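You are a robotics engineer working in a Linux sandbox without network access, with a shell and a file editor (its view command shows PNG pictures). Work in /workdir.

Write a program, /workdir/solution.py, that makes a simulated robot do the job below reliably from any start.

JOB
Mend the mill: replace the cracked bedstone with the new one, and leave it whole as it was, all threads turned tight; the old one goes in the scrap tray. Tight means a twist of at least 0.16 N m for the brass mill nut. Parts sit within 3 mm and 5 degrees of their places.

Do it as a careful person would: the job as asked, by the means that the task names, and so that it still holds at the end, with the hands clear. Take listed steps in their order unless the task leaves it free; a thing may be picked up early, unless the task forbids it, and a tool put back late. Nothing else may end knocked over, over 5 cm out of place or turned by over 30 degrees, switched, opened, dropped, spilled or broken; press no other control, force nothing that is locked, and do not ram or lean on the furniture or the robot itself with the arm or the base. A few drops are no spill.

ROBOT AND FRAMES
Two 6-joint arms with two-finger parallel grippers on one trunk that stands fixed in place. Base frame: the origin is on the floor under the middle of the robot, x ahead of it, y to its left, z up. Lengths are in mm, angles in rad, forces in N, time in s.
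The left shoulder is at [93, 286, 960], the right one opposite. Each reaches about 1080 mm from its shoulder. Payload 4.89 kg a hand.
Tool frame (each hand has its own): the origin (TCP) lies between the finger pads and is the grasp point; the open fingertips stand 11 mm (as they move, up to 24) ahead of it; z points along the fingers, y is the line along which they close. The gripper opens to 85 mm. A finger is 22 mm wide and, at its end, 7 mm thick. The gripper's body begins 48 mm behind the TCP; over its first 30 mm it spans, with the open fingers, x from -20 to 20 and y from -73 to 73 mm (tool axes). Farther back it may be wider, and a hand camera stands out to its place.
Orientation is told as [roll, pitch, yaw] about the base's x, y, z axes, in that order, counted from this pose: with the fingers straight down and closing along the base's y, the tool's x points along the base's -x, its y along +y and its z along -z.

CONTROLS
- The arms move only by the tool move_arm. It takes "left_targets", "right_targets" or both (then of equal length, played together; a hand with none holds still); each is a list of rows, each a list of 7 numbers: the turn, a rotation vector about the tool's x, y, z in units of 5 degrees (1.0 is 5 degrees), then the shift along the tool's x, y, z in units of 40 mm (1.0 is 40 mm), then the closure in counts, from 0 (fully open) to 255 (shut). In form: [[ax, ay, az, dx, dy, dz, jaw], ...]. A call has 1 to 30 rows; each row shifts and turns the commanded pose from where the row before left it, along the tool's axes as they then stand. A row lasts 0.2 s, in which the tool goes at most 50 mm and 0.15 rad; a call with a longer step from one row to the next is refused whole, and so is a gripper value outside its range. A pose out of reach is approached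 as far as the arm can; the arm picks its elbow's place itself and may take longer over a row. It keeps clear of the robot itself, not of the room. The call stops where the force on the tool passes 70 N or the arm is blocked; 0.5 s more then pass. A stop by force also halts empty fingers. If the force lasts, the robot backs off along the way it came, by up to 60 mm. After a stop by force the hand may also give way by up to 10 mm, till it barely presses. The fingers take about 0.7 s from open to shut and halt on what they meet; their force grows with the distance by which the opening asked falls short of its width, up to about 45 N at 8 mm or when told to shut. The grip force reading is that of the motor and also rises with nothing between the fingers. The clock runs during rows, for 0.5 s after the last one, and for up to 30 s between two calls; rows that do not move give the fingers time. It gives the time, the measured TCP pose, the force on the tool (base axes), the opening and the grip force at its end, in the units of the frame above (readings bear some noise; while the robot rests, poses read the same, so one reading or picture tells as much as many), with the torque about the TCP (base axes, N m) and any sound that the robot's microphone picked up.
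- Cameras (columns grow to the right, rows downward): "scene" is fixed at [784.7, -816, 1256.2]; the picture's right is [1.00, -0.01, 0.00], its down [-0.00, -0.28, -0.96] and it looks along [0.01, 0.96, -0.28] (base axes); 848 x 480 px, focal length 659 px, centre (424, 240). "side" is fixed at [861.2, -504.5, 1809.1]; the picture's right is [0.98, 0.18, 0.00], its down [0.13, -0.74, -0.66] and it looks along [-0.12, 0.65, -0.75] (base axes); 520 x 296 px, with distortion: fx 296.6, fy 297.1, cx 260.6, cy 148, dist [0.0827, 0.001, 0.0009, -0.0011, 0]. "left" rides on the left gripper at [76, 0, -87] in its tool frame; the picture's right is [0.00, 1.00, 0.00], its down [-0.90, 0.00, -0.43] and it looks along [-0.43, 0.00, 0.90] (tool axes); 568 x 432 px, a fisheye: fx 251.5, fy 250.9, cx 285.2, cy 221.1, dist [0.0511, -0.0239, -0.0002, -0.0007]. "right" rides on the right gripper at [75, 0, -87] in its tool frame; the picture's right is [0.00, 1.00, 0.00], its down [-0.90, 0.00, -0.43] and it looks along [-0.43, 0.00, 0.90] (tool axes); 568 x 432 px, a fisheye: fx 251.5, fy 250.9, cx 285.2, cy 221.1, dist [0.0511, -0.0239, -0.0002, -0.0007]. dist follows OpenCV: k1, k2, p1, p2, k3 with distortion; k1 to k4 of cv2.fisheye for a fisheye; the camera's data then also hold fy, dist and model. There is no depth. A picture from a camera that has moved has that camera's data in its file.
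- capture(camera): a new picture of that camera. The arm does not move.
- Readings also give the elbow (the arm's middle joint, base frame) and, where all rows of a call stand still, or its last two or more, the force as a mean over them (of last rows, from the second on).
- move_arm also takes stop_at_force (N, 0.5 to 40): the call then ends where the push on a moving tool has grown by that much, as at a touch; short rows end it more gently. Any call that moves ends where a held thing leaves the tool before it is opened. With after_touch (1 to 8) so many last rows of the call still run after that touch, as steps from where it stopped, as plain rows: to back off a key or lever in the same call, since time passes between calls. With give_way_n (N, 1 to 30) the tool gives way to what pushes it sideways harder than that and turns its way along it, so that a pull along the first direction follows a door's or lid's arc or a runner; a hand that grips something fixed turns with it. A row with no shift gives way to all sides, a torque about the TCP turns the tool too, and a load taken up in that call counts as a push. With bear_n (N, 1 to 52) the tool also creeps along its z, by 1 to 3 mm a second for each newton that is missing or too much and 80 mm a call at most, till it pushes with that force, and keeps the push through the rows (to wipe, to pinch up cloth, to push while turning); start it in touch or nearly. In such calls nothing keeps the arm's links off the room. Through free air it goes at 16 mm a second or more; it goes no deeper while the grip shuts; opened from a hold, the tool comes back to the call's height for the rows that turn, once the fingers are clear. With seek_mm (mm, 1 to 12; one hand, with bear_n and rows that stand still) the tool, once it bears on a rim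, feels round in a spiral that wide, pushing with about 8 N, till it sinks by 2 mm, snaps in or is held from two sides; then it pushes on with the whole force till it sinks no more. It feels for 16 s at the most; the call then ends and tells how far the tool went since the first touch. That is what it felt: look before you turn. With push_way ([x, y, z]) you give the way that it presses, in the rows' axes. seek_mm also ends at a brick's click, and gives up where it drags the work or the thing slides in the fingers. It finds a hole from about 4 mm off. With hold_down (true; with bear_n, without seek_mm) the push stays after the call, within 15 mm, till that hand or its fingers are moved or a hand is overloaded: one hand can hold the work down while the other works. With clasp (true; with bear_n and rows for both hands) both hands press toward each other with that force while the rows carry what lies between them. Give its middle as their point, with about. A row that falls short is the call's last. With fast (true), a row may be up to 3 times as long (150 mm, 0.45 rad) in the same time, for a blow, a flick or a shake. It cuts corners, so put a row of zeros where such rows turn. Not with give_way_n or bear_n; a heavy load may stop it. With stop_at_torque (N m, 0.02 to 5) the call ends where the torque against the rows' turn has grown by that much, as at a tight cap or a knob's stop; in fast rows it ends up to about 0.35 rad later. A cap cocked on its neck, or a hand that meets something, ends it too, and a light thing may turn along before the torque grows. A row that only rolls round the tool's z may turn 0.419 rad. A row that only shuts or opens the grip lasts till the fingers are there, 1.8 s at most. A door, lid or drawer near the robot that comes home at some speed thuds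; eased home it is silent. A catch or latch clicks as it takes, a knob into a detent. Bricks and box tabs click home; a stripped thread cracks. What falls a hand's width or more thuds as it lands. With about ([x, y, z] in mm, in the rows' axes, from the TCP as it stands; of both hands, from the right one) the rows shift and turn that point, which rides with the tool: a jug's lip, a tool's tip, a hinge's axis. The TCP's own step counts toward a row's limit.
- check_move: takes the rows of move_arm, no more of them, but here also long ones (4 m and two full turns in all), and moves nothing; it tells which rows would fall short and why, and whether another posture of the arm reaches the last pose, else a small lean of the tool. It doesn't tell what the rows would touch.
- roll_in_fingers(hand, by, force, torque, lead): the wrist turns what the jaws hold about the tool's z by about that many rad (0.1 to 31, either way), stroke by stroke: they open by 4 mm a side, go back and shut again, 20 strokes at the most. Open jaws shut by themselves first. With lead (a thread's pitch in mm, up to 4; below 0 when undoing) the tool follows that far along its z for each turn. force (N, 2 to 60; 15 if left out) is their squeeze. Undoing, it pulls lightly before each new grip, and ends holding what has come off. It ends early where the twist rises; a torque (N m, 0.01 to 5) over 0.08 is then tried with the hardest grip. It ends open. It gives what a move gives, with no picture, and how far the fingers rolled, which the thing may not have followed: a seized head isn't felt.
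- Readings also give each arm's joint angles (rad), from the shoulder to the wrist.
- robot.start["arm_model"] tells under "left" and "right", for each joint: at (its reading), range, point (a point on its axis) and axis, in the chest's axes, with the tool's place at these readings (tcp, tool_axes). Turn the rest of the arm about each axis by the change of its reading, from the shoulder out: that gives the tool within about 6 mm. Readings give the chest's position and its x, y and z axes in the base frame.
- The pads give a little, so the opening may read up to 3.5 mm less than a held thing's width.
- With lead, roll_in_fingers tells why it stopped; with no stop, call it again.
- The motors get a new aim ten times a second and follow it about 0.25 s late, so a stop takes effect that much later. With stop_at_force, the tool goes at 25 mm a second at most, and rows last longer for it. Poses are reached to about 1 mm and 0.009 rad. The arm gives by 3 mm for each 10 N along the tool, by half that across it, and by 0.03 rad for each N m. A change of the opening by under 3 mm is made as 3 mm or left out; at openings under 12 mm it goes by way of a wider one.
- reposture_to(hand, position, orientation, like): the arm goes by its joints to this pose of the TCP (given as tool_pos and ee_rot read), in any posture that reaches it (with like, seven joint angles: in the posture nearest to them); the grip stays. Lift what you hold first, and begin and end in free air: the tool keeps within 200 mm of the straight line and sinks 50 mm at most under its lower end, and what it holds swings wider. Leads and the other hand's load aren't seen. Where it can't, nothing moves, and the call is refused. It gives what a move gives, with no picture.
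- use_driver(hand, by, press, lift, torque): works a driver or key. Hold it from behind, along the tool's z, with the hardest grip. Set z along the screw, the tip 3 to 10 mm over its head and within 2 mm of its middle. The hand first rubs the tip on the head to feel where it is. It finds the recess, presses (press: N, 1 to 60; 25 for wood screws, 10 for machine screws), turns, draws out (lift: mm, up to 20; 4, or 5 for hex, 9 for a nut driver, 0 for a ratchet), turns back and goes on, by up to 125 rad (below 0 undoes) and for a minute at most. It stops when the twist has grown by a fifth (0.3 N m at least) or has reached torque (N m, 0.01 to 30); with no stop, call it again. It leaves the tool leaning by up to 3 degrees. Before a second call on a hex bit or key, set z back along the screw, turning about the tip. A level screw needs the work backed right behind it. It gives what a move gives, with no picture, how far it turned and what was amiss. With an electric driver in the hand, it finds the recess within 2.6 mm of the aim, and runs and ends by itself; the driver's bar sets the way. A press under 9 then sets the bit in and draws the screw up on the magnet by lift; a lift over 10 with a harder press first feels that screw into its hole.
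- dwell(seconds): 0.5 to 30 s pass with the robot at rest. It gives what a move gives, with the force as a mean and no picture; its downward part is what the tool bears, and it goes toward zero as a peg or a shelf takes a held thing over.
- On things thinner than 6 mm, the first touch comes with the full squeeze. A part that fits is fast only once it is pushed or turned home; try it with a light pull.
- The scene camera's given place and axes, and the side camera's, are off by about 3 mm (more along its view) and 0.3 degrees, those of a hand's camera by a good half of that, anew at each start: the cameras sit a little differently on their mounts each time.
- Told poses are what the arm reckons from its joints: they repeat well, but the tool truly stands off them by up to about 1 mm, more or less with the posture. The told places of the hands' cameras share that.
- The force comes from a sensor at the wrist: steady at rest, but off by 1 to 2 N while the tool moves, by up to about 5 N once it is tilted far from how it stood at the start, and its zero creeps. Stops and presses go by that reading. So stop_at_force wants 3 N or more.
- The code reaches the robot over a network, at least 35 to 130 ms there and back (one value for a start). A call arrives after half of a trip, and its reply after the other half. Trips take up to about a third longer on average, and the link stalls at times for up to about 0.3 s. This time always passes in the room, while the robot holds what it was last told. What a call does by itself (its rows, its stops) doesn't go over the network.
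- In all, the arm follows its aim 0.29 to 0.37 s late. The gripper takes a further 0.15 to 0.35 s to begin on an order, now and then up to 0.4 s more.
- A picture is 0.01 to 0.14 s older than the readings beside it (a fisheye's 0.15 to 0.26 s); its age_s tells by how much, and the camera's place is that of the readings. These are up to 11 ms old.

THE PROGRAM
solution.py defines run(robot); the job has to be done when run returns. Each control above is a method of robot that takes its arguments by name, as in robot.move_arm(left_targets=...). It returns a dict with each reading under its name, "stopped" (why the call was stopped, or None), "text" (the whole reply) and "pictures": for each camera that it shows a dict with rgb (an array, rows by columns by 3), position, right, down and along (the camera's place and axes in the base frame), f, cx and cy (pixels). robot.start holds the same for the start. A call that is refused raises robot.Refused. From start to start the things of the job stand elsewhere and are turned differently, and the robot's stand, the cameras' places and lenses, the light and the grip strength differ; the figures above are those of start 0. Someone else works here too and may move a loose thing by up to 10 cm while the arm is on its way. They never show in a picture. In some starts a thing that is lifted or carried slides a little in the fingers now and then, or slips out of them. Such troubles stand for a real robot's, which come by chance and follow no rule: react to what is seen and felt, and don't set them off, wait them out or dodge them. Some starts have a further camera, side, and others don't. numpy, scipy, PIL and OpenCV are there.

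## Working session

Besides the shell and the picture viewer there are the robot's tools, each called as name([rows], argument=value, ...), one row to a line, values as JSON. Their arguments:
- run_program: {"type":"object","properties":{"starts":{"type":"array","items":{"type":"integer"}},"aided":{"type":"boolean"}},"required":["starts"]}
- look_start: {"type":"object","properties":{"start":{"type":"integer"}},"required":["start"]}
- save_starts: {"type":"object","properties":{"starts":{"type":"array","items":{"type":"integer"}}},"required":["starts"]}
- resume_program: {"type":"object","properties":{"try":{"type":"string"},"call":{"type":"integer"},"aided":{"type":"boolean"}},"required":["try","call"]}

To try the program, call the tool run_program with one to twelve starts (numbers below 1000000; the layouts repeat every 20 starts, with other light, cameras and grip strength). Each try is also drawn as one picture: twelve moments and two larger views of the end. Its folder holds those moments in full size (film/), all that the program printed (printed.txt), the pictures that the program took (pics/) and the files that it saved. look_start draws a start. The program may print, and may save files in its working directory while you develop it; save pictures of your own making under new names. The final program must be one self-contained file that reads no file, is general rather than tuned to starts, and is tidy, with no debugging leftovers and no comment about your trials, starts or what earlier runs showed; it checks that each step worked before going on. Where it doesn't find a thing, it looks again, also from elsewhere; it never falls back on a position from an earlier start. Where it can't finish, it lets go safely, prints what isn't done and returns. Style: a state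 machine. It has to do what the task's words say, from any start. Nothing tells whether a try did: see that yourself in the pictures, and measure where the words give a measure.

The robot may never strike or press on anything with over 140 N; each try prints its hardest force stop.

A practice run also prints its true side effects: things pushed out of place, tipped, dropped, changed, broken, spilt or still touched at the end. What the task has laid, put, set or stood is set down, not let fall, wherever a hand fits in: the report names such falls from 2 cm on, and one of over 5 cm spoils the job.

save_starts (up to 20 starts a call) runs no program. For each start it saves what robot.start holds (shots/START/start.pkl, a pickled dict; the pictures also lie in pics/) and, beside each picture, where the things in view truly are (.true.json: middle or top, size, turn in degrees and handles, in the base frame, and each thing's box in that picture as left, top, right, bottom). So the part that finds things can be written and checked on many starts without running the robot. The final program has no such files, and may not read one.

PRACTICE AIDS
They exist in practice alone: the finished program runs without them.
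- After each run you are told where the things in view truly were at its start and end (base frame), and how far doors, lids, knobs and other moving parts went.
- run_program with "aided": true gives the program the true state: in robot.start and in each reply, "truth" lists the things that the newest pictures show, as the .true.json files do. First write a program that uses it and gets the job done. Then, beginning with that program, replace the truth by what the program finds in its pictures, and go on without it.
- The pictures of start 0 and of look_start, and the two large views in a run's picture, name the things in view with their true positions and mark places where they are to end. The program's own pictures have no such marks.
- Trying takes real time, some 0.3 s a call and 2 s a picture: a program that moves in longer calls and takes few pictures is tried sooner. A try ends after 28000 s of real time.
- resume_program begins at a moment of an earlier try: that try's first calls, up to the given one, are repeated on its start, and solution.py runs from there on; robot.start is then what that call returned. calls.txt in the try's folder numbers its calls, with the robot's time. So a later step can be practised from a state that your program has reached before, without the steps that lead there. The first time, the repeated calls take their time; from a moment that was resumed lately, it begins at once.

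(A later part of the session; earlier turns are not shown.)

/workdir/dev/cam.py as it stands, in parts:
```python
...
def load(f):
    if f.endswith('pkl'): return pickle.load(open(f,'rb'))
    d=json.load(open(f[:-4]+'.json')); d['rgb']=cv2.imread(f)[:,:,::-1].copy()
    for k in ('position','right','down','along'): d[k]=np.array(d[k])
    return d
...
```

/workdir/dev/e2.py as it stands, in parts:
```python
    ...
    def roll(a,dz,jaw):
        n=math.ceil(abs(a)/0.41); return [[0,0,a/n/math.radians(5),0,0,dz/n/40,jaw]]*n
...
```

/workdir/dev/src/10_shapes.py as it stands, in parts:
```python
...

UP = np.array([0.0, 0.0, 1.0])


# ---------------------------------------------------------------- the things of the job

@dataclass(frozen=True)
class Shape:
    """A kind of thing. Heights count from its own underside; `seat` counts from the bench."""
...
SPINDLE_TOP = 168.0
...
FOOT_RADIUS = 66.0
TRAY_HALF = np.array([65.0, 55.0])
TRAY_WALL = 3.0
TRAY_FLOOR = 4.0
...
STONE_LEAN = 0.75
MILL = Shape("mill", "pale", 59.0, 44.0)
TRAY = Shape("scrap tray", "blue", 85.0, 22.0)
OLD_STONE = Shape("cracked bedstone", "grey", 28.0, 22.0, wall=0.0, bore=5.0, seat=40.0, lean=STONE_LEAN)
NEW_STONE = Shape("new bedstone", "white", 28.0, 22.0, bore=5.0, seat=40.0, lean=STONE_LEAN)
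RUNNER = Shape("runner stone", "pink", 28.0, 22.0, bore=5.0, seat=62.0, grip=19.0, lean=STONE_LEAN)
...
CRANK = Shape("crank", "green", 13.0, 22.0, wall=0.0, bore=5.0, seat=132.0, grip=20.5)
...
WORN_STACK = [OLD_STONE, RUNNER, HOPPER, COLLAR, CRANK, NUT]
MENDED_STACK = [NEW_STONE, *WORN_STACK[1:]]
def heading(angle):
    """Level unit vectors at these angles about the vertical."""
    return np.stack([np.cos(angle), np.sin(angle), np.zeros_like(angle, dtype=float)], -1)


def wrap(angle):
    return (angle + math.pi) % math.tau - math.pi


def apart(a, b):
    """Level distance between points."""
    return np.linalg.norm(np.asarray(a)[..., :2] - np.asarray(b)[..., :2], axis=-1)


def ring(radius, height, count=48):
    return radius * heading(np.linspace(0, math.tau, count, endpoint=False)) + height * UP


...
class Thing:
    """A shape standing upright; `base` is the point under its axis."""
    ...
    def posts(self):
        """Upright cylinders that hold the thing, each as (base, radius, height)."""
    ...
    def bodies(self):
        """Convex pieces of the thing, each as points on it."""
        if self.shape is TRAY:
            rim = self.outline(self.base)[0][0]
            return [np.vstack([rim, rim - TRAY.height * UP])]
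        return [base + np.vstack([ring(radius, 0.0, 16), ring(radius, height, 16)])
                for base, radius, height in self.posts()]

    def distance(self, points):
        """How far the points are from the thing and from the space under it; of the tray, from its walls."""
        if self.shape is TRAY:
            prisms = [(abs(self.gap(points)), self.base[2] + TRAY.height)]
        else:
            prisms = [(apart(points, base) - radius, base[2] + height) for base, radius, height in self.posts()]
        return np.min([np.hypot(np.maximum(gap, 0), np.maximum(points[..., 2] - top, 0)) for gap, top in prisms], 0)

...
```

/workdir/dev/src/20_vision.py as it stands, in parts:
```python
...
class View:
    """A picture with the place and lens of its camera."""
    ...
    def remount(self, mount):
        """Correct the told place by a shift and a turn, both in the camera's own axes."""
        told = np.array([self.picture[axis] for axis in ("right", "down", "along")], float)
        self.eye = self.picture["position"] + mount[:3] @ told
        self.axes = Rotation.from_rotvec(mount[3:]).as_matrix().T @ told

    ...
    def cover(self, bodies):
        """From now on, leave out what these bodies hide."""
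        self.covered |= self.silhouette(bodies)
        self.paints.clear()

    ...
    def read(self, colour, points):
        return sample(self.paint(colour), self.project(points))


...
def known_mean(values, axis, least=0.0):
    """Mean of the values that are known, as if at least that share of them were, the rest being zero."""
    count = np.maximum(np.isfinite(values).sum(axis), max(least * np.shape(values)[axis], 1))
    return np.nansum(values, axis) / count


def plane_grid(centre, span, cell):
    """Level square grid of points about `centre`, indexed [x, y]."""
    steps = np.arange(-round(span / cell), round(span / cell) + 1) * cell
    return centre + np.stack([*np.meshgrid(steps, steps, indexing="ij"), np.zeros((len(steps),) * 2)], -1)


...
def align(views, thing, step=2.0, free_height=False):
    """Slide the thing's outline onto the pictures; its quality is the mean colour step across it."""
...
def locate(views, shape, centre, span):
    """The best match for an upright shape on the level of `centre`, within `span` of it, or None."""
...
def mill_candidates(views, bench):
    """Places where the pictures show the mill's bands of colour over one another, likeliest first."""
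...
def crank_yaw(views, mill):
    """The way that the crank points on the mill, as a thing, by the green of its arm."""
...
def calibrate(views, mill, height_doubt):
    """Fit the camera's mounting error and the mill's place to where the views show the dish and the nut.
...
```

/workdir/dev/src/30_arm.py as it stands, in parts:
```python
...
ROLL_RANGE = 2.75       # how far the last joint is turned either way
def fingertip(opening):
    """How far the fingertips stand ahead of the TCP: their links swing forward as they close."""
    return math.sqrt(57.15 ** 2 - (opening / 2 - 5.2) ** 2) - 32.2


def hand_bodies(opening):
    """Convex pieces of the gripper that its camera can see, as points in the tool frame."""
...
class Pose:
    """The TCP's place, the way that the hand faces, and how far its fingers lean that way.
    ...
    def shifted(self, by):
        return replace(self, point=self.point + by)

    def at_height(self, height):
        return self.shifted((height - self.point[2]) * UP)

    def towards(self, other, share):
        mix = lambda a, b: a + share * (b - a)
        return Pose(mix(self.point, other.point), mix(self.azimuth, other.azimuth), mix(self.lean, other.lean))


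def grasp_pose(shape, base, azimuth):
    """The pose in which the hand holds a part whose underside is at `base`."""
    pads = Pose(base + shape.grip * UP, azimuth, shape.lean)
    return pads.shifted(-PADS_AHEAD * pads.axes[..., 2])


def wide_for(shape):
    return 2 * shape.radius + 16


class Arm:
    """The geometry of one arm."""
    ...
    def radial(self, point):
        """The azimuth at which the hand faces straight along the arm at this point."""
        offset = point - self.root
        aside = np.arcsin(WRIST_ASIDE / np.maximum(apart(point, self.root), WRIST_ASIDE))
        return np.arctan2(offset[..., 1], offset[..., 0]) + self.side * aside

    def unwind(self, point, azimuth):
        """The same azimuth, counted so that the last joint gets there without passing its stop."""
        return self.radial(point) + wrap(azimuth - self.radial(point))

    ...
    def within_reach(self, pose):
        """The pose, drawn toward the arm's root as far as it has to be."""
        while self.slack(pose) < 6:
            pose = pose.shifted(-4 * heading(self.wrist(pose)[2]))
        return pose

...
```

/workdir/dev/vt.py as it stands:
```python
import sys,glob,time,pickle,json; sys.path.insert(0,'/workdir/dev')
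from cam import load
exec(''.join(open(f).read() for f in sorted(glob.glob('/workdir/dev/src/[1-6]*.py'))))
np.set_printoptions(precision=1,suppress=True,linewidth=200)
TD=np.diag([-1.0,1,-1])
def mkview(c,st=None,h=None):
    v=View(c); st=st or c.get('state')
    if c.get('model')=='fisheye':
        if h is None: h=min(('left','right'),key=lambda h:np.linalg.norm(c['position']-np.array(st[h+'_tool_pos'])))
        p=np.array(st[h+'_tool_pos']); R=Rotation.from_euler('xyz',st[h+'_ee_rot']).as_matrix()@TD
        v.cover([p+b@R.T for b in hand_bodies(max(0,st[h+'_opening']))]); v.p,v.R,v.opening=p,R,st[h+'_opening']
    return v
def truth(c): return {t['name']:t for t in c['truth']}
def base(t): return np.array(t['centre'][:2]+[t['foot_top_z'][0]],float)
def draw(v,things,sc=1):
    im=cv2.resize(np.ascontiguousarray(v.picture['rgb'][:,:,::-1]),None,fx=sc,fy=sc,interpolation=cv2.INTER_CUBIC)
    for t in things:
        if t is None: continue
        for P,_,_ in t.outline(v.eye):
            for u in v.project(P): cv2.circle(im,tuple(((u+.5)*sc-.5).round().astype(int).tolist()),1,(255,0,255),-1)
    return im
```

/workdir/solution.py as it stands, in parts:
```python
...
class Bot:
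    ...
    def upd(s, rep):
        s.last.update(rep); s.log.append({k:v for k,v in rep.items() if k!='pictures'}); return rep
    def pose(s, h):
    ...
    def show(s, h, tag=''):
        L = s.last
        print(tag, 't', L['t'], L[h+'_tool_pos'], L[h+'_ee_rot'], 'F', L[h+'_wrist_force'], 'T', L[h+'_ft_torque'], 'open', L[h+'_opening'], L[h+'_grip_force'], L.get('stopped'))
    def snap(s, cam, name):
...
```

```bash
cd /workdir/dev; python3 - <<'E'
p='src/10_shapes.py'; s=open(p).read()
s=s.replace('TRAY_HALF = np.array([65.0, 55.0])','TRAY_HALF = np.array([64.0, 54.0])').replace('"blue", 85.0, 22.0)','"blue", 85.0, 20.0, wall=7.0)')
open(p,'w').write(s)
p='src/30_arm.py'; s=open(p).read()
s=s.replace('''def grasp_pose(shape, base, azimuth):
    """The pose in which the hand holds a part whose underside is at `base`."""
    pads = Pose(base + shape.grip * UP, azimuth, shape.lean)''','''def grasp_pose(shape, base, azimuth, lean):
    """The pose in which the hand holds a part whose underside is at `base`."""
    pads = Pose(base + shape.grip * UP, azimuth, lean)''')
open(p,'w').write(s)
E
cat > src/40_bench.py <<'E'
# ---------------------------------------------------------------- the bench

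MAP_SPAN = 560.0
MAP_CELL = 4.0


def front_edge(points):
    """A point on the longest side of this patch that faces the robot, and the way in from there."""
    corners = cv2.approxPolyDP(cv2.convexHull(np.float32(points[:, :2])), 8, True)[:, 0]
    corners = np.c_[corners, np.zeros(len(corners))]
    inward = np.cross(UP, np.roll(corners, -1, 0) - corners)
    inward *= np.sign(np.sum(inward * (corners.mean(0) - corners), 1, keepdims=True))
    length = np.linalg.norm(inward, axis=1)
    best = np.argmax(length * (np.sum(inward * corners, 1) > 0))
    return corners[best], inward[best] / length[best]


class Bench:
    """What is known of the bench: where its wood is clear, and where the things of the job stand."""

    def __init__(self, views, things):
        self.things = {thing.shape: thing for thing in things}
        self.stack = list(WORN_STACK)
        self.grid = plane_grid(self.mill.base, MAP_SPAN, MAP_CELL)
        for view in views:
            view.cover([body for thing in things for body in thing.bodies()])
        votes = np.array([view.read("wood", self.grid) for view in views])
        seen = np.isfinite(votes).any(0)
        wood = ndimage.median_filter(known_mean(votes, 0), 3) > 0.58
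        flecks, _ = ndimage.label(seen & ~wood)
        wood |= (flecks > 0) & (np.bincount(flecks.ravel())[flecks] < 25)
        gaps = {thing.shape: thing.gap(self.grid) for thing in things}
        shaded = (np.min(list(gaps.values()), 0) < 20) | (gaps[MILL] < 48)
        patches, _ = ndimage.label(ndimage.binary_opening(wood | shaded, iterations=3))
        patch = patches == patches[len(patches) // 2, len(patches) // 2]
        front, inward = front_edge(self.grid[patch & wood])
        depth = (self.grid - front) @ inward
        self.clear_radius = MAP_CELL * ndimage.distance_transform_edt(np.pad(patch & (depth > 0), 1))[1:-1, 1:-1]
        clutter = seen & (depth > 20) & ~wood & ~shaded
        self.clutter_gap = MAP_CELL * ndimage.distance_transform_edt(~clutter)
        self.clutter_top = self.level + np.minimum(40 + MAP_CELL * ndimage.distance_transform_edt(clutter), 100)

    @property
    def mill(self):
        return self.things[MILL]

    @property
    def level(self):
        return self.mill.base[2]

    def seat(self, shape):
        return self.mill.base + shape.seat * UP

    def scrapped(self):
        stone = self.things.get(OLD_STONE)
        return stone is not None and bool(self.things[TRAY].gap(stone.base) < -OLD_STONE.radius + 6)

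    def note(self, thing):
        """Take in where a thing stands now; what is on the mill or in the tray goes along with it."""
        for shape in {MILL: self.stack, TRAY: [OLD_STONE] * self.scrapped()}.get(thing.shape, []):
            rider = self.things[shape]
            self.things[shape] = replace(rider, base=rider.base + thing.base - self.things[thing.shape].base)
        self.things[thing.shape] = thing

    def take(self, shape):
        """The part is off the bench and off the mill."""
        self.things.pop(shape, None)
        self.stack = [part for part in self.stack if part is not shape]

    def lookup(self, table, points):
        index = np.clip(np.rint((points - self.grid[0, 0]) / MAP_CELL).astype(int), 0, len(table) - 1)
        return table[index[..., 0], index[..., 1]]


# ---------------------------------------------------------------- choosing grips and places

HOVER = 70.0            # how far over a place on the bench the hand stops to look
CLEAR_OF_MILL = SPINDLE_TOP + 15
OTHER_HAND_COST = 2.5
DETOUR_COST = 5.0


class Goal(Enum):
    BENCH = auto()
    TRAY = auto()
    MILL = auto()


@dataclass(frozen=True, eq=False)
class Hold:
    """A way to hold a part that stands at `base`; `strain` tells how awkward it is."""
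    arm: Arm
    shape: Shape
    base: np.ndarray
    azimuth: float
    lean: float
    strain: float

    @property
    def pose(self):
        return grasp_pose(self.shape, self.base, self.azimuth, self.lean)


@dataclass(frozen=True, eq=False)
class Errand:
    """One part carried by one hand; `heir` is the arm that will carry it on from the bench."""
    arm: Arm
    shape: Shape
    lean: float
    goal: Goal
    heir: Arm
    cost: float


def shortfall(value, wanted, scale):
    return (np.maximum(wanted - value, 0) / scale) ** 2


class Planner:
    """Chooses hands, grips and places that are within reach and keep clear of the other things."""

    def __init__(self, bench, main, other):
        self.bench, self.main, self.other = bench, main, other

    def strain(self, arm, shape, base, azimuth, lean):
        """How awkward it is to hold a part that stands at `base`; infinite where it can't be done."""
        bench, pose = self.bench, grasp_pose(shape, base, azimuth, lean)
        centres, radii = arm.balls(pose, wide_for(shape))
        on_mill = bool(np.all(apart(base, bench.mill.base) < 1))
        others = [thing for kind, thing in bench.things.items()
                  if kind is not shape and not (on_mill and kind in (MILL, *bench.stack))]
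        room = np.min([thing.distance(centres) - radii for thing in others], (0, -1))
        over = np.maximum(centres[..., 2] - bench.lookup(bench.clutter_top, centres), 0)
        clutter_room = np.min(np.hypot(bench.lookup(bench.clutter_gap, centres), over) - radii, -1)
        raised = pose.shifted((CLEAR_OF_MILL - shape.seat if on_mill else HOVER) * UP)
        slack = np.minimum(arm.slack(pose), arm.slack(raised))
        twist = abs(wrap(azimuth - arm.radial(base)))
        cost = ((twist * (0.7 + 1.5 * lean)) ** 2 + shortfall(slack, 40, 18)
                + shortfall(room, 26, 9) + shortfall(clutter_room, 20, 11))
        return np.where((slack > 6) & (room > 3) & (twist < ROLL_RANGE - 2 * lean), cost, np.inf)

    def best_hold(self, arm, shape, lean, bases, azimuths=None, extra=0.0):
        """The least awkward of these places and azimuths."""
        bases = np.reshape(bases, (-1, 1, 3))
        if azimuths is None:
            azimuths = arm.radial(bases) + np.linspace(-1.6, 1.6, 33)
        azimuths = arm.unwind(bases, azimuths + np.zeros((len(bases), 1)))
        cost = self.strain(arm, shape, bases, azimuths, lean) + extra
        row, column = np.unravel_index(np.argmin(cost), cost.shape)
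        return Hold(arm, shape, bases[row, 0], float(azimuths[row, column]), lean, float(cost[row, column]))

    def pick(self, arm, shape, lean):
        """How to take a part from where it stands; the crank's arm has to run between the fingers."""
        thing = self.bench.things[shape]
        azimuths = thing.yaw + np.array([0, math.pi]) if shape is CRANK else None
        return self.best_hold(arm, shape, lean, thing.base, azimuths)

    def scrap(self, arm, lean):
        """Where in the tray, and how, to lay the cracked stone."""
        tray = self.bench.things[TRAY]
        bases = plane_grid(tray.base + TRAY_FLOOR * UP, 32, 4.0).reshape(-1, 3)
        bases = bases[tray.gap(bases) < -OLD_STONE.radius - TRAY_WALL - 5]
        return self.best_hold(arm, OLD_STONE, lean, bases, extra=(apart(bases, tray.base)[:, None] / 16) ** 2)

    def park(self, arm, shape, lean, heir, turn=0.0):
        """Where on clear wood, and how, to stand a part whose yaw is `turn` past the hand's azimuth."""
        bench = self.bench
        bases = bench.grid[::3, ::3][bench.clear_radius[::3, ::3] > shape.radius + 18]
        bases = bases[apart(bases, bench.mill.base) < 400]
        if not len(bases):
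            raise Trouble("no clear place on the bench")
        azimuths = arm.radial(bases)[:, None] + np.linspace(-1.2, 1.2, 9)
        others = [thing for thing in bench.things.values() if thing.shape is not shape]
        reserved = self.reserved(shape)
        spare, gaps = [], []
        for offset, radius, height in Thing(shape, np.zeros(3)).posts():
            points = bases[:, None] + offset[0] * heading(azimuths + turn)
            spare.append(bench.lookup(bench.clear_radius, points) - radius)
            gaps += [thing.gap(points) - radius for thing in others]
            gaps += [np.hypot(apart(points, centre), max(centre[2] - bench.level - height, 0)) - size - radius + 15
                     for centre, size in reserved]
        spare, gap = np.min(spare, 0), np.min(gaps, 0)
        cost = shortfall(spare, 50, 20) + shortfall(gap, 55, 20) + (apart(bases, bench.mill.base)[:, None] / 250) ** 2
        if heir is not arm or lean != shape.lean:
            cost += self.strain(heir, shape, bases, heir.radial(bases), shape.lean)[:, None]
        return self.best_hold(arm, shape, lean, bases, azimuths, np.where((spare > 14) & (gap > 22), cost, np.inf))

    def reserved(self, shape):
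        """Balls of room that the leaning hand will need for the stones, other than this one."""
        bench, holds = self.bench, []
        if shape is not OLD_STONE and not bench.scrapped():
            holds.append(min((self.scrap(arm, STONE_LEAN) for arm in (self.main, self.other)),
                             key=lambda hold: hold.strain + OTHER_HAND_COST * (hold.arm is self.other)))
        holds += [self.pick(self.main, stone, STONE_LEAN) for stone in (NEW_STONE, RUNNER)
                  if stone is not shape and stone in bench.things and stone not in bench.stack]
        if not shape.lean and RUNNER in bench.stack and OLD_STONE in bench.stack:
            holds.append(self.park(self.main, RUNNER, STONE_LEAN, self.main))
        balls = []
        for hold in holds:
            if math.isfinite(hold.strain):
                balls += [*zip(*hold.arm.balls(hold.pose, wide_for(hold.shape))), (hold.base, hold.shape.radius)]
        return [(centre, size) for centre, size in balls if centre[2] - size < bench.level + 80]

    def errand(self, shape, goal):
        """The easiest way to get a part to its goal, or to a place from where that is easier."""
        arms = {self.main: 0.0, self.other: OTHER_HAND_COST}
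        leans = [shape.lean] if shape in self.bench.stack or shape is CRANK else [0.0, 0.35, STONE_LEAN]
        picks = {(arm, lean): self.pick(arm, shape, lean).strain + cost for arm, cost in arms.items() for lean in leans}
        heir = self.main
        if goal is Goal.TRAY:
            direct = [Errand(arm, shape, lean, goal, arm, cost + self.scrap(arm, lean).strain)
                      for (arm, lean), cost in picks.items()]
            heir = min(arms, key=lambda arm: self.scrap(arm, STONE_LEAN).strain)
            onward = self.scrap(heir, STONE_LEAN).strain
        else:
            direct, onward = [Errand(heir, shape, shape.lean, goal, heir, picks[heir, shape.lean])], 0.0
        best = min(direct, key=lambda errand: errand.cost)
        if best.cost < onward + DETOUR_COST or goal is Goal.BENCH:
            return best
        detours = [Errand(arm, shape, lean, Goal.BENCH, heir,
                          cost + self.park(arm, shape, lean, heir).strain + onward + DETOUR_COST)
                   for (arm, lean), cost in picks.items() if math.isfinite(cost)]
        return min([best, *detours], key=lambda errand: errand.cost)

    def next_errand(self):
        """What to carry next, or None once the mill is built up again."""
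        stack = self.bench.stack
        if NEW_STONE not in stack:
            fetch = self.errand(NEW_STONE, Goal.MILL)
            if fetch.goal is Goal.BENCH:
                return fetch
        if stack != MENDED_STACK[:len(stack)] and stack[-1] is not OLD_STONE:
            return self.errand(stack[-1], Goal.BENCH)
        if not self.bench.scrapped():
            return self.errand(OLD_STONE, Goal.TRAY)
        return self.errand(MENDED_STACK[len(stack)], Goal.MILL) if stack != MENDED_STACK else None


E
python3 - <<'E'
p='/workdir/dev/src/10_shapes.py'; s=open(p).read()
s=s.replace('''UP = np.array([0.0, 0.0, 1.0])

''','''UP = np.array([0.0, 0.0, 1.0])


class Trouble(Exception):
    """A step didn't come off as it should."""

''')
open(p,'w').write(s)
E
cat > t4.py <<'E'
from vt import *
ims=[]
for r in sorted(glob.glob('/workdir/runs/004_*')):
    st=pickle.load(open(r+'/start.pkl','rb'))
    cs=[load(f'{r}/{n}.pkl') for n in 'ACDE']; vs=[mkview(c) for c in cs]; th={}
    for c in cs: th.update(truth(c))
    m=base(th['green mill']); y=np.radians(th['green crank']['yaw'])
    tray=Thing(TRAY,np.array(th['scrap']['top'][:2]+[800.]),np.radians(th['scrap']['yaw']))
    things=[Thing(MILL,m),tray,Thing(NEW_STONE,base(th['bedstone']))]+[Thing(s,m+s.seat*UP,y) for s in WORN_STACK]
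    t0=time.time(); B=Bench(vs,things); arms=[Arm(n,st) for n in ('left','right')]
    if m[1]<0: arms=arms[::-1]
    P=Planner(B,*arms)
    im=np.uint8(np.dstack([np.clip(B.clear_radius*3,0,200)+40*(B.clear_radius>0)]*2+[np.clip(B.clear_radius*3,0,100)+150*(B.clutter_gap==0)]))
    im=cv2.resize(np.ascontiguousarray(im.transpose(1,0,2)),None,fx=2,fy=2,interpolation=cv2.INTER_NEAREST)
    px=lambda p: tuple(((p[:2]-B.grid[0,0,:2])/2).round().astype(int).tolist())
    def show(h,col):
        for ci,ri in zip(*h.arm.balls(h.pose,wide_for(h.shape))):
            if ci[2]-ri<880: cv2.circle(im,px(ci),int(ri/2),col,1)
    o=[r[-2:]]
    for k in range(20):
        e=P.next_errand()
        if e is None: break
        h=P.pick(e.arm,e.shape,e.lean); turn=B.things[e.shape].yaw-h.azimuth; B.take(e.shape)
        if e.shape is NEW_STONE: show(h,(0,200,255))
        if e.goal is Goal.MILL: B.note(Thing(e.shape,B.seat(e.shape),y)); B.stack.append(e.shape); o.append('%s>M%.0f'%(e.shape.name[:3],h.strain)); continue
        g=P.scrap(e.arm,e.lean) if e.goal is Goal.TRAY else P.park(e.arm,e.shape,e.lean,e.heir,turn)
        t=Thing(e.shape,g.base,g.azimuth+turn); B.note(t); o.append('%s%s%s>%s%.0f'%('*'*(e.arm is arms[1]),e.shape.name[:3],'' if e.lean==e.shape.lean else e.lean,e.goal.name[0],g.strain))
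        if e.shape.lean: show(g,(255,0,255))
        for b,rr,hh in t.posts(): cv2.circle(im,px(b),int(rr/2),(0,130,0),-1)
    cv2.polylines(im,[cv2.convexHull(np.array([px(p) for p in tray.bodies()[0]]))],True,(255,0,0),2); cv2.circle(im,px(m),33,(0,80,0),-1); cv2.circle(im,px(things[2].base),14,(0,0,0),2)
    print(*o,'%.1fs'%(time.time()-t0)); ims.append(im[80:-80,80:-80][::-1])
cv2.imwrite('/workdir/v/m.png',np.vstack([np.hstack(ims[i:i+4]) for i in range(0,12,4)]))
E
python3 t4.py
```

```text
21 new0.0>B0 nut>B1 cra>B3 col>B1 hop>B4 run>B1 cra>T4 new>M0 run>M0 hop>M2 col>M0 cra>M2 nut>M0 3.8s
24 nut>B0 cra>B1 col>B1 hop>B3 run>B0 cra>T3 new>M5 run>M0 hop>M0 col>M0 cra>M0 nut>M0 2.7s
29 nut>B0 cra>B2 col>B1 hop>B4 run>B0 cra>T4 new>M2 run>M0 hop>M0 col>M0 cra>M0 nut>M0 2.7s
30 nut>B0 cra>B1 col>B0 hop>B3 run>B0 cra>T4 new>M0 run>M0 hop>M0 col>M0 cra>M0 nut>M0 2.6s
31 *new>B0 nut>B1 cra>B2 col>B1 hop>B4 run>B0 *cra>T4 new>M0 run>M0 hop>M0 col>M0 cra>M0 nut>M0 3.9s
32 nut>B0 cra>B1 col>B0 hop>B1 run>B1 cra>T3 new>M0 run>M0 hop>M0 col>M0 cra>M0 nut>M0 2.2s
33 nut>B0 cra>B1 col>B1 hop>B2 run>B0 cra>T2 new>M2 run>M0 hop>M0 col>M0 cra>M0 nut>M0 2.5s
35 nut>B0 cra>B1 col>B1 hop>B1 run>B0 cra>T6 new>M0 run>M0 hop>M0 col>M0 cra>M0 nut>M0 2.4s
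36 nut>B0 cra>B2 col>B1 hop>B4 run>B1 *cra>T3 new>M0 run>M0 hop>M0 col>M0 cra>M1 nut>M0 2.5s
37 nut>B0 cra>B1 col>B1 hop>B1 run>B0 cra>T3 new>M1 run>M0 hop>M0 col>M0 cra>M0 nut>M0 2.5s
38 nut>B0 cra>B1 col>B1 hop>B1 run>B1 cra>T3 new>M0 run>M0 hop>M0 col>M0 cra>M0 nut>M0 2.4s
39 nut>B0 cra>B0 col>B1 hop>B1 run>B0 cra>T6 new>M0 run>M0 hop>M0 col>M0 cra>M0 nut>M0 2.5s
```

View /workdir/v/m.png

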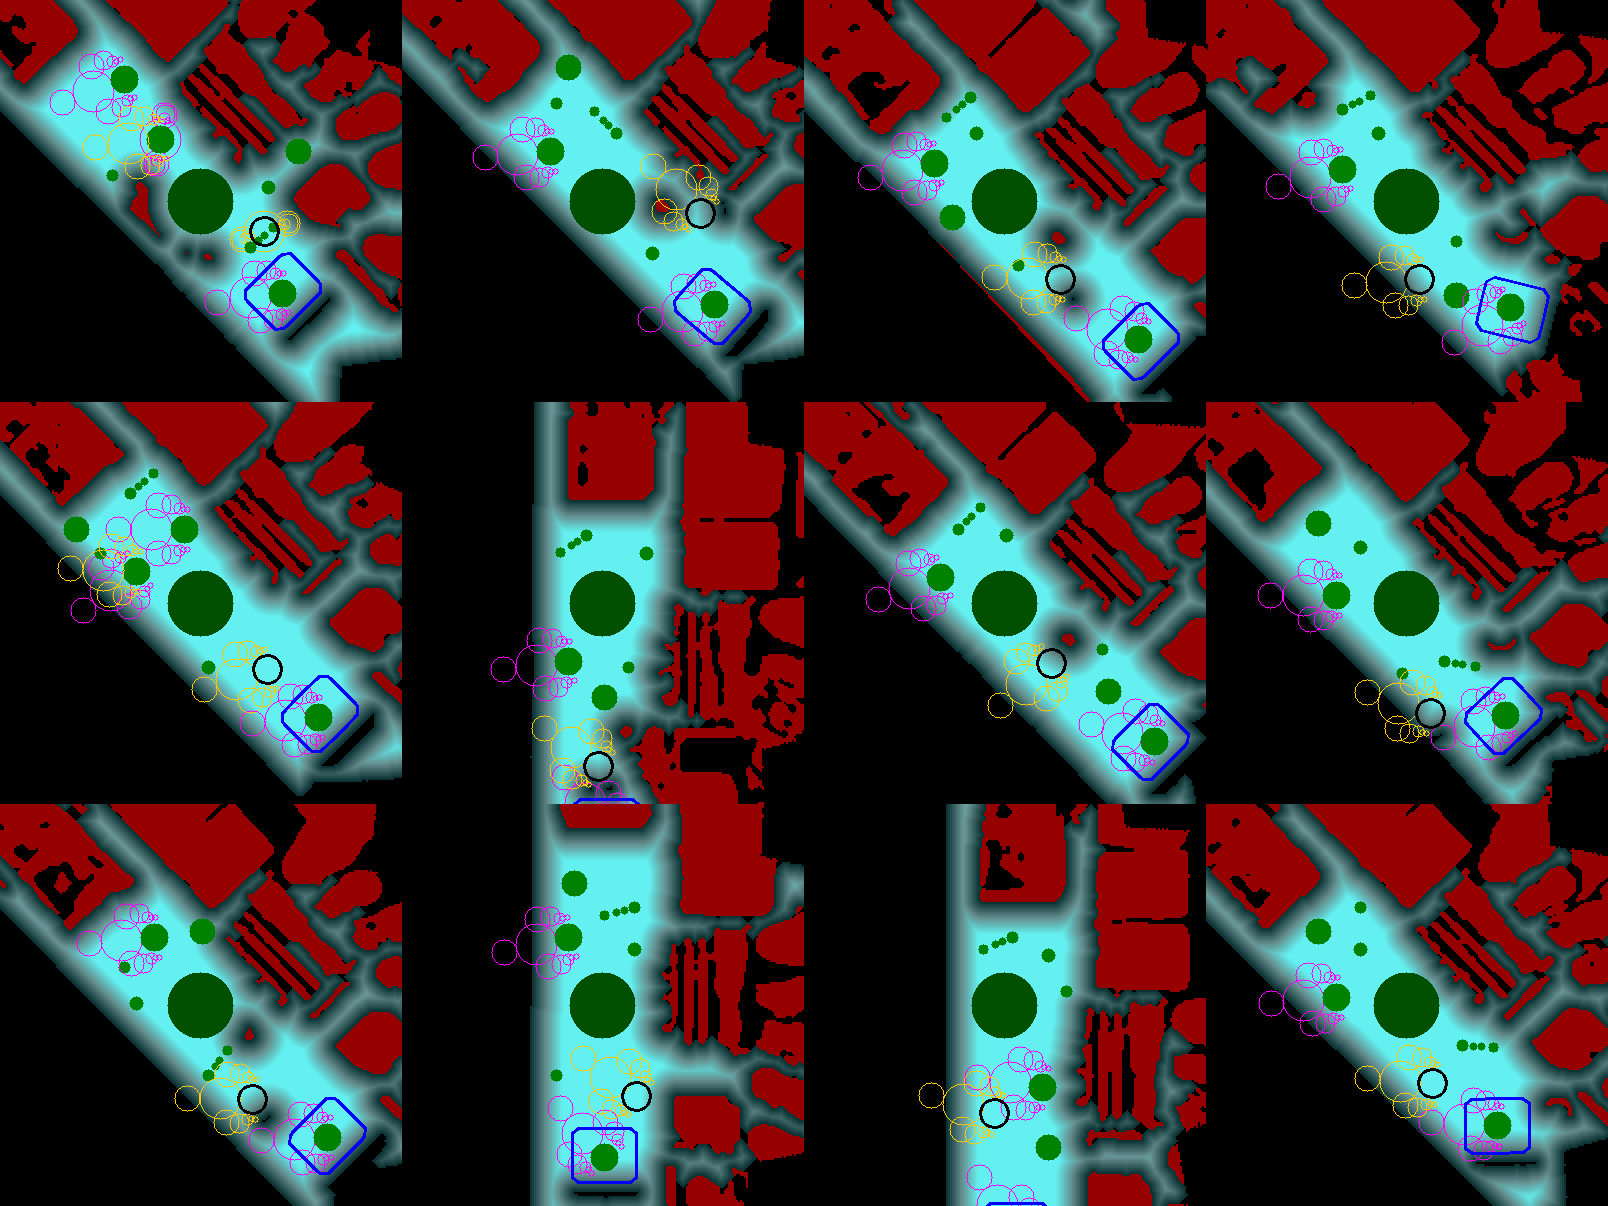

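```bash
cd /workdir/dev; cat > src/50_hand.py <<'E'
# ---------------------------------------------------------------- moving a hand

TRAVEL_HEIGHT = 240.0   # of the TCP over the bench: hand and part then clear the mill
REST_HEIGHT = 400.0
ROW_SHIFT = 45.0
ROW_TURN = 0.135
ROW_ROLL = 0.41
SQUEEZE = 10.0          # how much narrower than the part the fingers are asked to close
SIDEWAYS_GIVE = 0.15    # mm for each newton


class Hand:
    """One gripper with its camera."""

    def __init__(self, robot, name):
        self.robot, self.name, self.arm = robot, name, Arm(name, robot.start)
        self.readings = robot.start
        self.mount = np.zeros(6)
        self.width = FULL_OPENING
        self.level = NOMINAL_BENCH

    def read(self, name):
        return np.array(self.readings[f"{self.name}_{name}"], float)

    @property
    def axes(self):
        return Rotation.from_euler("xyz", self.read("ee_rot")).as_matrix() @ np.diag([-1.0, 1.0, -1.0])

    @property
    def pose(self):
        point, (_, across, fingers) = self.read("tool_pos"), self.axes.T
        azimuth = float(self.arm.unwind(point, math.atan2(-across[0], across[1])))
        return Pose(point, azimuth, math.atan2(fingers @ heading(azimuth), -fingers[2]))

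    def holds(self, shape):
        return -5.0 < self.read("opening") - 2 * shape.radius < 3.0 and self.read("grip_force") > 10

    def row(self, turn=(0, 0, 0), shift=(0, 0, 0)):
        closure = 255 * (1 - np.clip(self.width / FULL_OPENING, 0, 1))
        return np.r_[np.divide(turn, math.radians(5)), np.divide(shift, 40), closure].tolist()

    def play(self, rows, **options):
        """Run the rows; tells whether a stop that was asked for ended them."""
        for first in range(0, len(rows), 30):
            try:
                self.readings = self.robot.move_arm(**{f"{self.name}_targets": rows[first:first + 30]}, **options)
            except self.robot.Refused as refusal:
                raise Trouble(f"a move was refused: {refusal}") from refusal
            if self.readings["stopped"]:
                if not options:
                    raise Trouble(f"the {self.name} hand was stopped: {self.readings['stopped']}")
                return True
        return False

    def rows_through(self, poses, step):
        start, axes, rows = self.pose, self.axes, []
        point = start.point
        for goal in poses:
            turn = math.hypot(goal.azimuth - start.azimuth, goal.lean - start.lean)
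            count = math.ceil(max(np.linalg.norm(goal.point - start.point) / step, turn / ROW_TURN, 1))
            for share in np.arange(1, count + 1) / count:
                pose = start.towards(goal, share)
                rows.append(self.row(Rotation.from_matrix(axes.T @ pose.axes).as_rotvec(), (pose.point - point) @ axes))
                point, axes = pose.point, pose.axes
            start = goal
        return rows

    def move(self, *poses):
        """Go straight from pose to pose through free air."""
        self.play(self.rows_through(poses, ROW_SHIFT))

    def settle(self, pose):
        """Take out what is left of the way to the pose, and come to rest there."""
        self.play(self.rows_through([pose], ROW_SHIFT) + [self.row()])

    def feel(self, pose, step, force):
        """Go slowly to the pose; tells whether something was touched on the way."""
        return self.play(self.rows_through([pose], step), stop_at_force=force)

    def nudge(self, shift):
        self.play([self.row(shift=shift @ self.axes)])

    def travel(self, goal):
        """Go to the pose; unless it is near, by way of a height that clears the mill."""
        here, height = self.pose, self.level + TRAVEL_HEIGHT
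        near = apart(here.point, goal.point) < 12 and abs(goal.azimuth - here.azimuth) + abs(goal.lean - here.lean) < 0.25
        raised = [self.arm.within_reach(pose.at_height(height)) for pose in (here, goal) if pose.point[2] < height - 5]
        self.move(*([] if near else raised), goal)
        self.settle(goal)

    def rest(self):
        """Draw back to the arm's own side of the robot."""
        place = np.r_[self.arm.root[:2] + [360, 0], self.level + REST_HEIGHT]
        if np.linalg.norm(self.pose.point - place) > 10:
            self.travel(Pose(place, 0.0))

    def set_width(self, width):
        self.width = width
        self.play([self.row()])

    def grip(self, shape):
        """Close on a part; tells whether it is between the fingers."""
        self.set_width(2 * shape.radius - SQUEEZE)
        return self.holds(shape)

    def give_way(self, unloaded):
        """Shift along a sideways force that has come since the `unloaded` reading."""
        push = (self.read("wrist_force") - unloaded) * [1, 1, 0]
        if np.linalg.norm(push) > 2.5:
            self.nudge(SIDEWAYS_GIVE * push)

    def roll_to(self, twist, pace=ROW_ROLL, pitch=0.0, **options):
        """Roll the upright hand to this twist from its radial azimuth, following a right-handed thread's pitch."""
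        pose = self.pose
        angle = pose.azimuth - self.arm.radial(pose.point) - twist
        count = math.ceil(abs(angle) / pace + 1e-6)
        return self.play([self.row((0, 0, angle / count), (0, 0, angle / count * pitch / math.tau))] * count, **options)

    def seek(self, span):
        """Press down lightly and feel round for the hole."""
        self.play([self.row()] * 3, bear_n=8, seek_mm=span, push_way=(-UP @ self.axes).tolist())

    def view(self, picture):
        view = View(picture)
        view.remount(self.mount)
        view.cover([self.read("tool_pos") + body @ self.axes.T for body in hand_bodies(float(self.read("opening")))])
        return view

    def look(self):
        return self.view(self.robot.capture(camera=self.name)["pictures"][self.name])


E
cat > src/60_job.py <<'E'
# ---------------------------------------------------------------- the job

# Views of the mill, as (turn from the radial azimuth, TCP ahead, TCP to the left, TCP height, lean).
SURVEY = [(1.05, 20, 110, 300, 0.0), (0.0, -6, 0, 210, STONE_LEAN), (0.0, 50, 0, 300, 0.0),
          (-1.05, 20, -110, 300, 0.0), (-2.7, 0, 0, 215, 0.0)]
SURE = 0.38             # least quality of a match that is believed
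MOVED_SPAN = 130.0
TIGHT_TORQUE = 0.25
MOST_STROKES = 12
MOST_TROUBLES = 12


class State(Enum):
    SURVEY = auto()
    CHOOSE = auto()
    APPROACH = auto()
    GRIP = auto()
    UNSCREW = auto()
    LIFT = auto()
    LAY_DOWN = auto()
    THREAD_ON = auto()
    SCREW = auto()
    INSPECT = auto()
    RECOVER = auto()
    GIVE_UP = auto()
    DONE = auto()


class Job:
    """The state machine: each state is the method of its name, which returns the next state."""

    def __init__(self, robot):
        self.robot = robot
        self.hands = {name: Hand(robot, name) for name in ("left", "right")}
        self.hand = self.bench = self.planner = self.errand = None
        self.carried = None     # the part in the hand, as (shape, its yaw past the hand's azimuth)
        self.seat_yaws = {}
        self.nut_tight = True
        self.troubles = 0

    def run(self):
        state = State.SURVEY
        while state is not State.DONE:
            try:
                state = getattr(self, state.name.lower())()
            except Trouble as trouble:
                print(f"{state.name.lower()}: {trouble}")
                self.troubles += 1
                if state is State.GIVE_UP:
                    return
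                state = State.RECOVER if self.troubles < MOST_TROUBLES else State.GIVE_UP

    # ------------------------------------------------------------ looking

    def use(self, arm):
        """Work with this arm's hand from now on; the other one makes room."""
        self.hand = self.hands[arm.name]
        for hand in self.hands.values():
            if hand is not self.hand:
                hand.rest()

    def look_from(self, centre, turn, ahead, left, height, lean):
        arm = self.hand.arm
        azimuth = float(arm.radial(centre)) + turn
        place = centre + ahead * heading(azimuth) + left * heading(azimuth + math.pi / 2) + height * UP
        self.hand.travel(arm.within_reach(Pose(place, azimuth, lean)))
        return self.hand.look()

    def look_around(self, shape, centre, span, views=()):
        """Find a thing in these views, or else from new ones over `centre` and round it."""
        found = locate(views, shape, centre, span) if views else None
        stands = [np.zeros(3), *ring(min(span / 2, 220), 0.0, 4)]
        for stand, turn in itertools.product(stands, (1.05, -1.05)):
            if found and found.quality > SURE:
                break
            found = locate([self.look_from(centre + stand, turn, 60, 0, 300, 0.0)], shape, centre, span)
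        if not found or found.quality <= SURE:
            raise Trouble(f"the {shape.name} is nowhere to be seen")
        return found

    def in_hand(self):
        """The carried part, where it is if it hasn't slid in the fingers."""
        shape, turn = self.carried
        pose = self.hand.pose
        return Thing(shape, pose.point + PADS_AHEAD * pose.axes[:, 2] - shape.grip * UP, pose.azimuth + turn)

    def has_moved(self, shape, tolerance):
        """Look at a thing from here and note its place; tells whether that isn't where it was thought to be."""
        known, view = self.bench.things[shape], self.hand.look()
        if self.carried:
            view.cover(self.in_hand().bodies())
        found = align([view], known)
        if found.quality < SURE + 0.1:
            wider = locate([view], shape, known.base, MOVED_SPAN)
            found = wider if wider and wider.quality > found.quality else found
        if found.quality < SURE:
            self.bench.note(self.look_around(shape, known.base, 2 * MOVED_SPAN))
            return True
        moved = apart(found.base, known.base) > tolerance or abs(wrap(found.yaw - known.yaw)) > 0.2
        if moved or shape is not MILL:
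            self.bench.note(found)
        return moved

    def hover(self, plan, rise, watched):
        """Stand over the planned hold, planning anew until the watched thing is seen where the plan has it."""
        for _ in range(5):
            hold = plan()
            if not math.isfinite(hold.strain):
                raise Trouble(f"there is no room to hold the {hold.shape.name}")
            self.hand.travel(hold.pose.shifted(rise * UP))
            if not watched or not self.has_moved(watched, 5.0):
                return hold
        raise Trouble(f"the {watched.name} is never where it was last seen")

    def gauge_nut(self, mill):
        """The height of the nut's top, felt with shut fingers."""
        hand = self.hand
        top = replace(hand.pose, point=mill.base + (NUT.seat + NUT.height + fingertip(0)) * UP, lean=0.0)
        hand.width = 0.0
        hand.move(top.shifted(25 * UP))
        hand.set_width(0.0)
        hand.feel(top.shifted(7 * UP), 5, 4)
        touched = hand.feel(top.shifted(-8 * UP), 1.5, 4)
        height = hand.pose.point[2] - fingertip(0) + 0.7
        hand.move(top.shifted(25 * UP))
        if not touched:
            raise Trouble("the nut isn't there to be felt")
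        return height

    # ------------------------------------------------------------ the states

    def survey(self):
        """Find the mill, trim the hand's camera on it, and map the bench."""
        pictures = self.robot.start["pictures"]
        views = [View(pictures["scene"]), *(Hand(self.robot, name).view(pictures[name]) for name in self.hands)]
        for guess in mill_candidates(views, NOMINAL_BENCH):
            main, other = sorted((hand.arm for hand in self.hands.values()), key=lambda arm: apart(arm.root, guess))
            self.use(main)
            views = [self.look_from(guess, *SURVEY[0])]
            mill = locate(views, MILL, guess, 2 * MOVED_SPAN)
            if mill and mill.quality > SURE:
                break
        else:
            raise Trouble("the mill is nowhere to be seen")
        views += [self.look_from(mill.base, *stand) for stand in SURVEY[1:]]
        if align(views[-1:], mill, step=3.0).quality < SURE:
            raise Trouble("the mill isn't where it was first seen")
        _, mill = calibrate(views, mill, 10.0)
        level = self.gauge_nut(mill) - NUT.seat - NUT.height
        self.hand.mount, mill = calibrate(views, Thing(MILL, np.r_[mill.base[:2], level]), 0.3)
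        for hand in self.hands.values():
            hand.level = level
        yaw = crank_yaw(views, mill).yaw
        self.seat_yaws = {shape: yaw for shape in WORN_STACK}
        things = [mill, *(Thing(shape, mill.base + shape.seat * UP, yaw) for shape in WORN_STACK)]
        del views[1]
        things += [self.look_around(shape, mill.base, span, views) for shape, span in ((NEW_STONE, 480), (TRAY, 600))]
        self.bench = Bench(views, things)
        self.planner = Planner(self.bench, main, other)
        return State.CHOOSE

    def choose(self):
        self.errand = self.planner.next_errand()
        if not self.errand:
            return State.INSPECT
        self.use(self.errand.arm)
        return State.APPROACH

    def approach(self):
        """Bring the open fingers round the part."""
        hand, errand, shape = self.hand, self.errand, self.errand.shape
        on_mill = shape in self.bench.stack
        hand.width = wide_for(shape)
        rise = CLEAR_OF_MILL + 15 - shape.seat if on_mill else HOVER
        hold = self.hover(lambda: self.planner.pick(hand.arm, shape, errand.lean), rise, MILL if on_mill else shape)
        thing = self.bench.things[shape]
        if shape is CRANK:
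            hold = replace(hold, azimuth=hold.azimuth + wrap(2 * (thing.yaw - hold.azimuth)) / 2)
        pose = replace(hold, base=thing.base).pose
        hand.settle(pose.shifted(rise * UP))
        if hand.feel(pose, 5, 6):
            raise Trouble(f"the fingers met something on their way to the {shape.name}")
        hand.settle(pose)
        return State.UNSCREW if on_mill and shape is NUT else State.GRIP

    def grip(self):
        shape = self.errand.shape
        if not self.hand.grip(shape):
            raise Trouble(f"the {shape.name} isn't between the fingers")
        return State.LIFT

    def unscrew(self):
        """Undo the nut stroke by stroke, with a light pull, until it comes away."""
        hand = self.hand
        self.nut_tight = False
        for _ in range(MOST_STROKES):
            hand.roll_to(-ROLL_RANGE)
            unloaded = hand.read("wrist_force")
            if not hand.grip(NUT):
                raise Trouble("the nut isn't between the fingers")
            hand.give_way(unloaded)
            hand.nudge(0.8 * UP)
            hand.roll_to(ROLL_RANGE, pitch=THREAD_PITCH)
            hand.nudge(1.4 * UP)
            if unloaded[2] - hand.read("wrist_force")[2] < 2.5:
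                return State.LIFT
            hand.nudge(-2.2 * UP)
            hand.set_width(wide_for(NUT) - 6)
        raise Trouble("the nut doesn't come off")

    def lift(self):
        """Raise the part, off the spindle if it is on it."""
        hand, shape = self.hand, self.errand.shape
        thing = self.bench.things[shape]
        rise = CLEAR_OF_MILL - shape.seat if shape in self.bench.stack else HOVER
        height, unloaded = hand.pose.point[2] + rise, hand.read("wrist_force")
        for _ in range(4):
            if not hand.feel(hand.pose.at_height(height), 5, 8) or not hand.holds(shape):
                break
            hand.give_way(unloaded)
        else:
            raise Trouble(f"the {shape.name} sticks")
        if not hand.holds(shape):
            raise Trouble(f"the {shape.name} slipped from the fingers")
        self.carried = shape, thing.yaw - hand.pose.azimuth
        self.bench.take(shape)
        return State.THREAD_ON if self.errand.goal is Goal.MILL else State.LAY_DOWN

    def release(self, thing):
        """Let go of the part where it now stands, and draw the hand up."""
        hand = self.hand
        hand.set_width(wide_for(thing.shape))
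        self.carried = None
        self.bench.note(thing)
        on_mill = thing.shape in self.bench.stack
        hand.move(hand.pose.shifted((CLEAR_OF_MILL + 15 - thing.shape.seat if on_mill else HOVER) * UP))

    def lay_down(self):
        """Stand the part in the tray or on clear wood."""
        hand, errand, (shape, turn) = self.hand, self.errand, self.carried
        if errand.goal is Goal.TRAY:
            hold = self.hover(lambda: self.planner.scrap(hand.arm, errand.lean), HOVER, TRAY)
            hold = self.planner.best_hold(hand.arm, shape, errand.lean, hold.base, np.array([hold.azimuth]))
        else:
            hold = self.hover(lambda: self.planner.park(hand.arm, shape, errand.lean, errand.heir, turn), HOVER, None)
        touched = hand.feel(hold.pose.shifted(8 * UP), 5, 4) or hand.feel(hold.pose.shifted(-10 * UP), 2, 4)
        if not hand.holds(shape):
            raise Trouble(f"the {shape.name} slipped from the fingers")
        if not touched or hand.pose.point[2] - hold.pose.point[2] > 12:
            raise Trouble(f"the {shape.name} doesn't come down where it should")
        thing = self.in_hand()
        self.release(replace(thing, base=np.r_[thing.base[:2], hold.base[2]]))
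        return State.CHOOSE

    def thread_on(self):
        """Lower the part over the spindle onto its seat."""
        hand, (shape, turn) = self.hand, self.carried

        def plan():
            azimuths = np.array([self.seat_yaws[CRANK] - turn]) if shape is CRANK else None
            return self.planner.best_hold(hand.arm, shape, shape.lean, self.bench.seat(shape), azimuths)

        seated = self.hover(plan, CLEAR_OF_MILL - shape.seat, MILL).pose
        tip = SPINDLE_TOP - shape.seat
        home = tip - 3.5 if shape is NUT else 5.0
        hand.feel(seated.shifted((tip + 5) * UP), 5, 4)
        for _ in range(5):
            touched = hand.feel(hand.pose.at_height(seated.point[2] - 8), 2.5, 4)
            if not hand.holds(shape):
                raise Trouble(f"the {shape.name} slipped from the fingers")
            if touched and hand.pose.point[2] - seated.point[2] < home:
                break
            hand.seek(6)
        else:
            raise Trouble(f"the {shape.name} doesn't go down the spindle")
        self.bench.stack.append(shape)
        thing = Thing(shape, self.bench.seat(shape), hand.pose.azimuth + turn)
        if shape is NUT:
            self.carried = None
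            self.bench.note(thing)
            return State.SCREW
        self.release(thing)
        return State.CHOOSE

    def screw(self):
        """Run the nut down its thread and tighten it."""
        hand = self.hand
        for _ in range(MOST_STROKES):
            hand.nudge(-0.7 * UP)
            snug = hand.roll_to(-ROLL_RANGE, pace=0.19, pitch=THREAD_PITCH, stop_at_torque=0.08)
            hand.nudge(0.7 * UP)
            hand.set_width(wide_for(NUT) - 6)
            hand.roll_to(0.0 if snug else ROLL_RANGE)
            unloaded, idle = hand.read("wrist_force"), hand.read("ft_torque")[2]
            if not hand.grip(NUT):
                raise Trouble("the nut isn't between the fingers")
            hand.give_way(unloaded)
            for twist in np.arange(1, 25) * -0.05 if snug else ():
                hand.roll_to(twist)
                if hand.read("ft_torque")[2] - idle > TIGHT_TORQUE:
                    self.nut_tight = True
                    self.release(self.bench.things[NUT])
                    return State.CHOOSE
        raise Trouble("the nut doesn't get tight")

    def inspect(self):
        """Check the finished mill, and draw the hands clear."""
        self.use(self.planner.main)
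        view = self.look_from(self.bench.mill.base, *SURVEY[2])
        print("crank", wrap(crank_yaw([view], self.bench.mill).yaw - self.seat_yaws[CRANK]))
        print("nut", self.gauge_nut(self.bench.mill) - self.bench.level - NUT.seat - NUT.height)
        self.hand.rest()
        print("The mill is mended and the cracked bedstone lies in the scrap tray.")
        return State.DONE

    def recover(self):
        hand = self.hand
        if not self.bench:
            return State.SURVEY
        if self.carried and hand.holds(self.carried[0]):
            hand.feel(hand.pose.at_height(hand.level + TRAVEL_HEIGHT), 5, 10)
            self.errand = replace(self.errand, goal=Goal.BENCH)
            return State.LAY_DOWN
        hand.set_width(wide_for(self.errand.shape))
        hand.feel(hand.pose.at_height(hand.level + TRAVEL_HEIGHT), 5, 10)
        if self.carried:
            shape, self.carried = self.carried[0], None
            self.bench.note(self.look_around(shape, np.r_[hand.pose.point[:2], hand.level], 400))
        return State.CHOOSE

    def give_up(self):
        print("Not done.")
        return State.DONE


def run(robot):
    Job(robot).run()
E
cat > wrap.py <<'E'


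# ======== development wrapper (never in the final program)
import pickle as _pk, traceback as _tb
_LOG = []
class _Spy:
    def __init__(s, r): s._r = r; s.start = r.start; s.Refused = r.Refused; _pk.dump(dict(r.start), open('start.pkl', 'wb'))
    def __getattr__(s, n):
        f = getattr(s._r, n)
        def call(**k):
            rep = f(**k)
            _LOG.append(dict(kind='call', name=n, args=k, reply={a: b for a, b in rep.items() if a != 'pictures'}))
            return rep
        return call
def _plain(job):
    b = job.bench
    return dict(things={s.name: (t.base, t.yaw, t.quality) for s, t in b.things.items()} if b else {}, carried=job.carried and (job.carried[0].name, job.carried[1]),
                errand=job.errand and (job.errand.arm.name, job.errand.shape.name, job.errand.lean, job.errand.goal.name), mounts={n: h.mount for n, h in job.hands.items()}, hand=job.hand and job.hand.name)
def _trace(name):
    f = getattr(Job, name)
    def g(job, *a, **k):
        _LOG.append(dict(kind='state', name=name, **_plain(job)))
        try: return f(job, *a, **k)
        except Trouble as e:
            _LOG.append(dict(kind='trouble', name=name, text=str(e), **_plain(job))); raise
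    setattr(Job, name, g)
for _s in State:
    if hasattr(Job, _s.name.lower()): _trace(_s.name.lower())
def run(robot):
    job = Job(_Spy(robot))
    try: job.run()
    except Exception: print(_tb.format_exc()[-700:])
    finally:
        _LOG.append(dict(kind='state', name='end', **_plain(job))); _pk.dump(_LOG, open('log.pkl', 'wb'))
E
cat > build.sh <<'E'
#!/bin/bash
# build.sh [dev]: concatenate src/*.py (and the dev wrapper) into solution.py
cd /workdir/dev; cat src/*.py > ../solution.py; [ "$1" = dev ] && cat wrap.py >> ../solution.py
python3 -m py_compile ../solution.py && wc -l ../solution.py; awk 'length>120{print FILENAME": "FNR" too long"}' src/*.py
E
chmod +x build.sh; ./build.sh dev; python3 -m pyflakes ../solution.py 2>&1 | head
```

```text
1249 ../solution.py
src/50_hand.py: 86 too long
python3.13: No module named pyflakes
```

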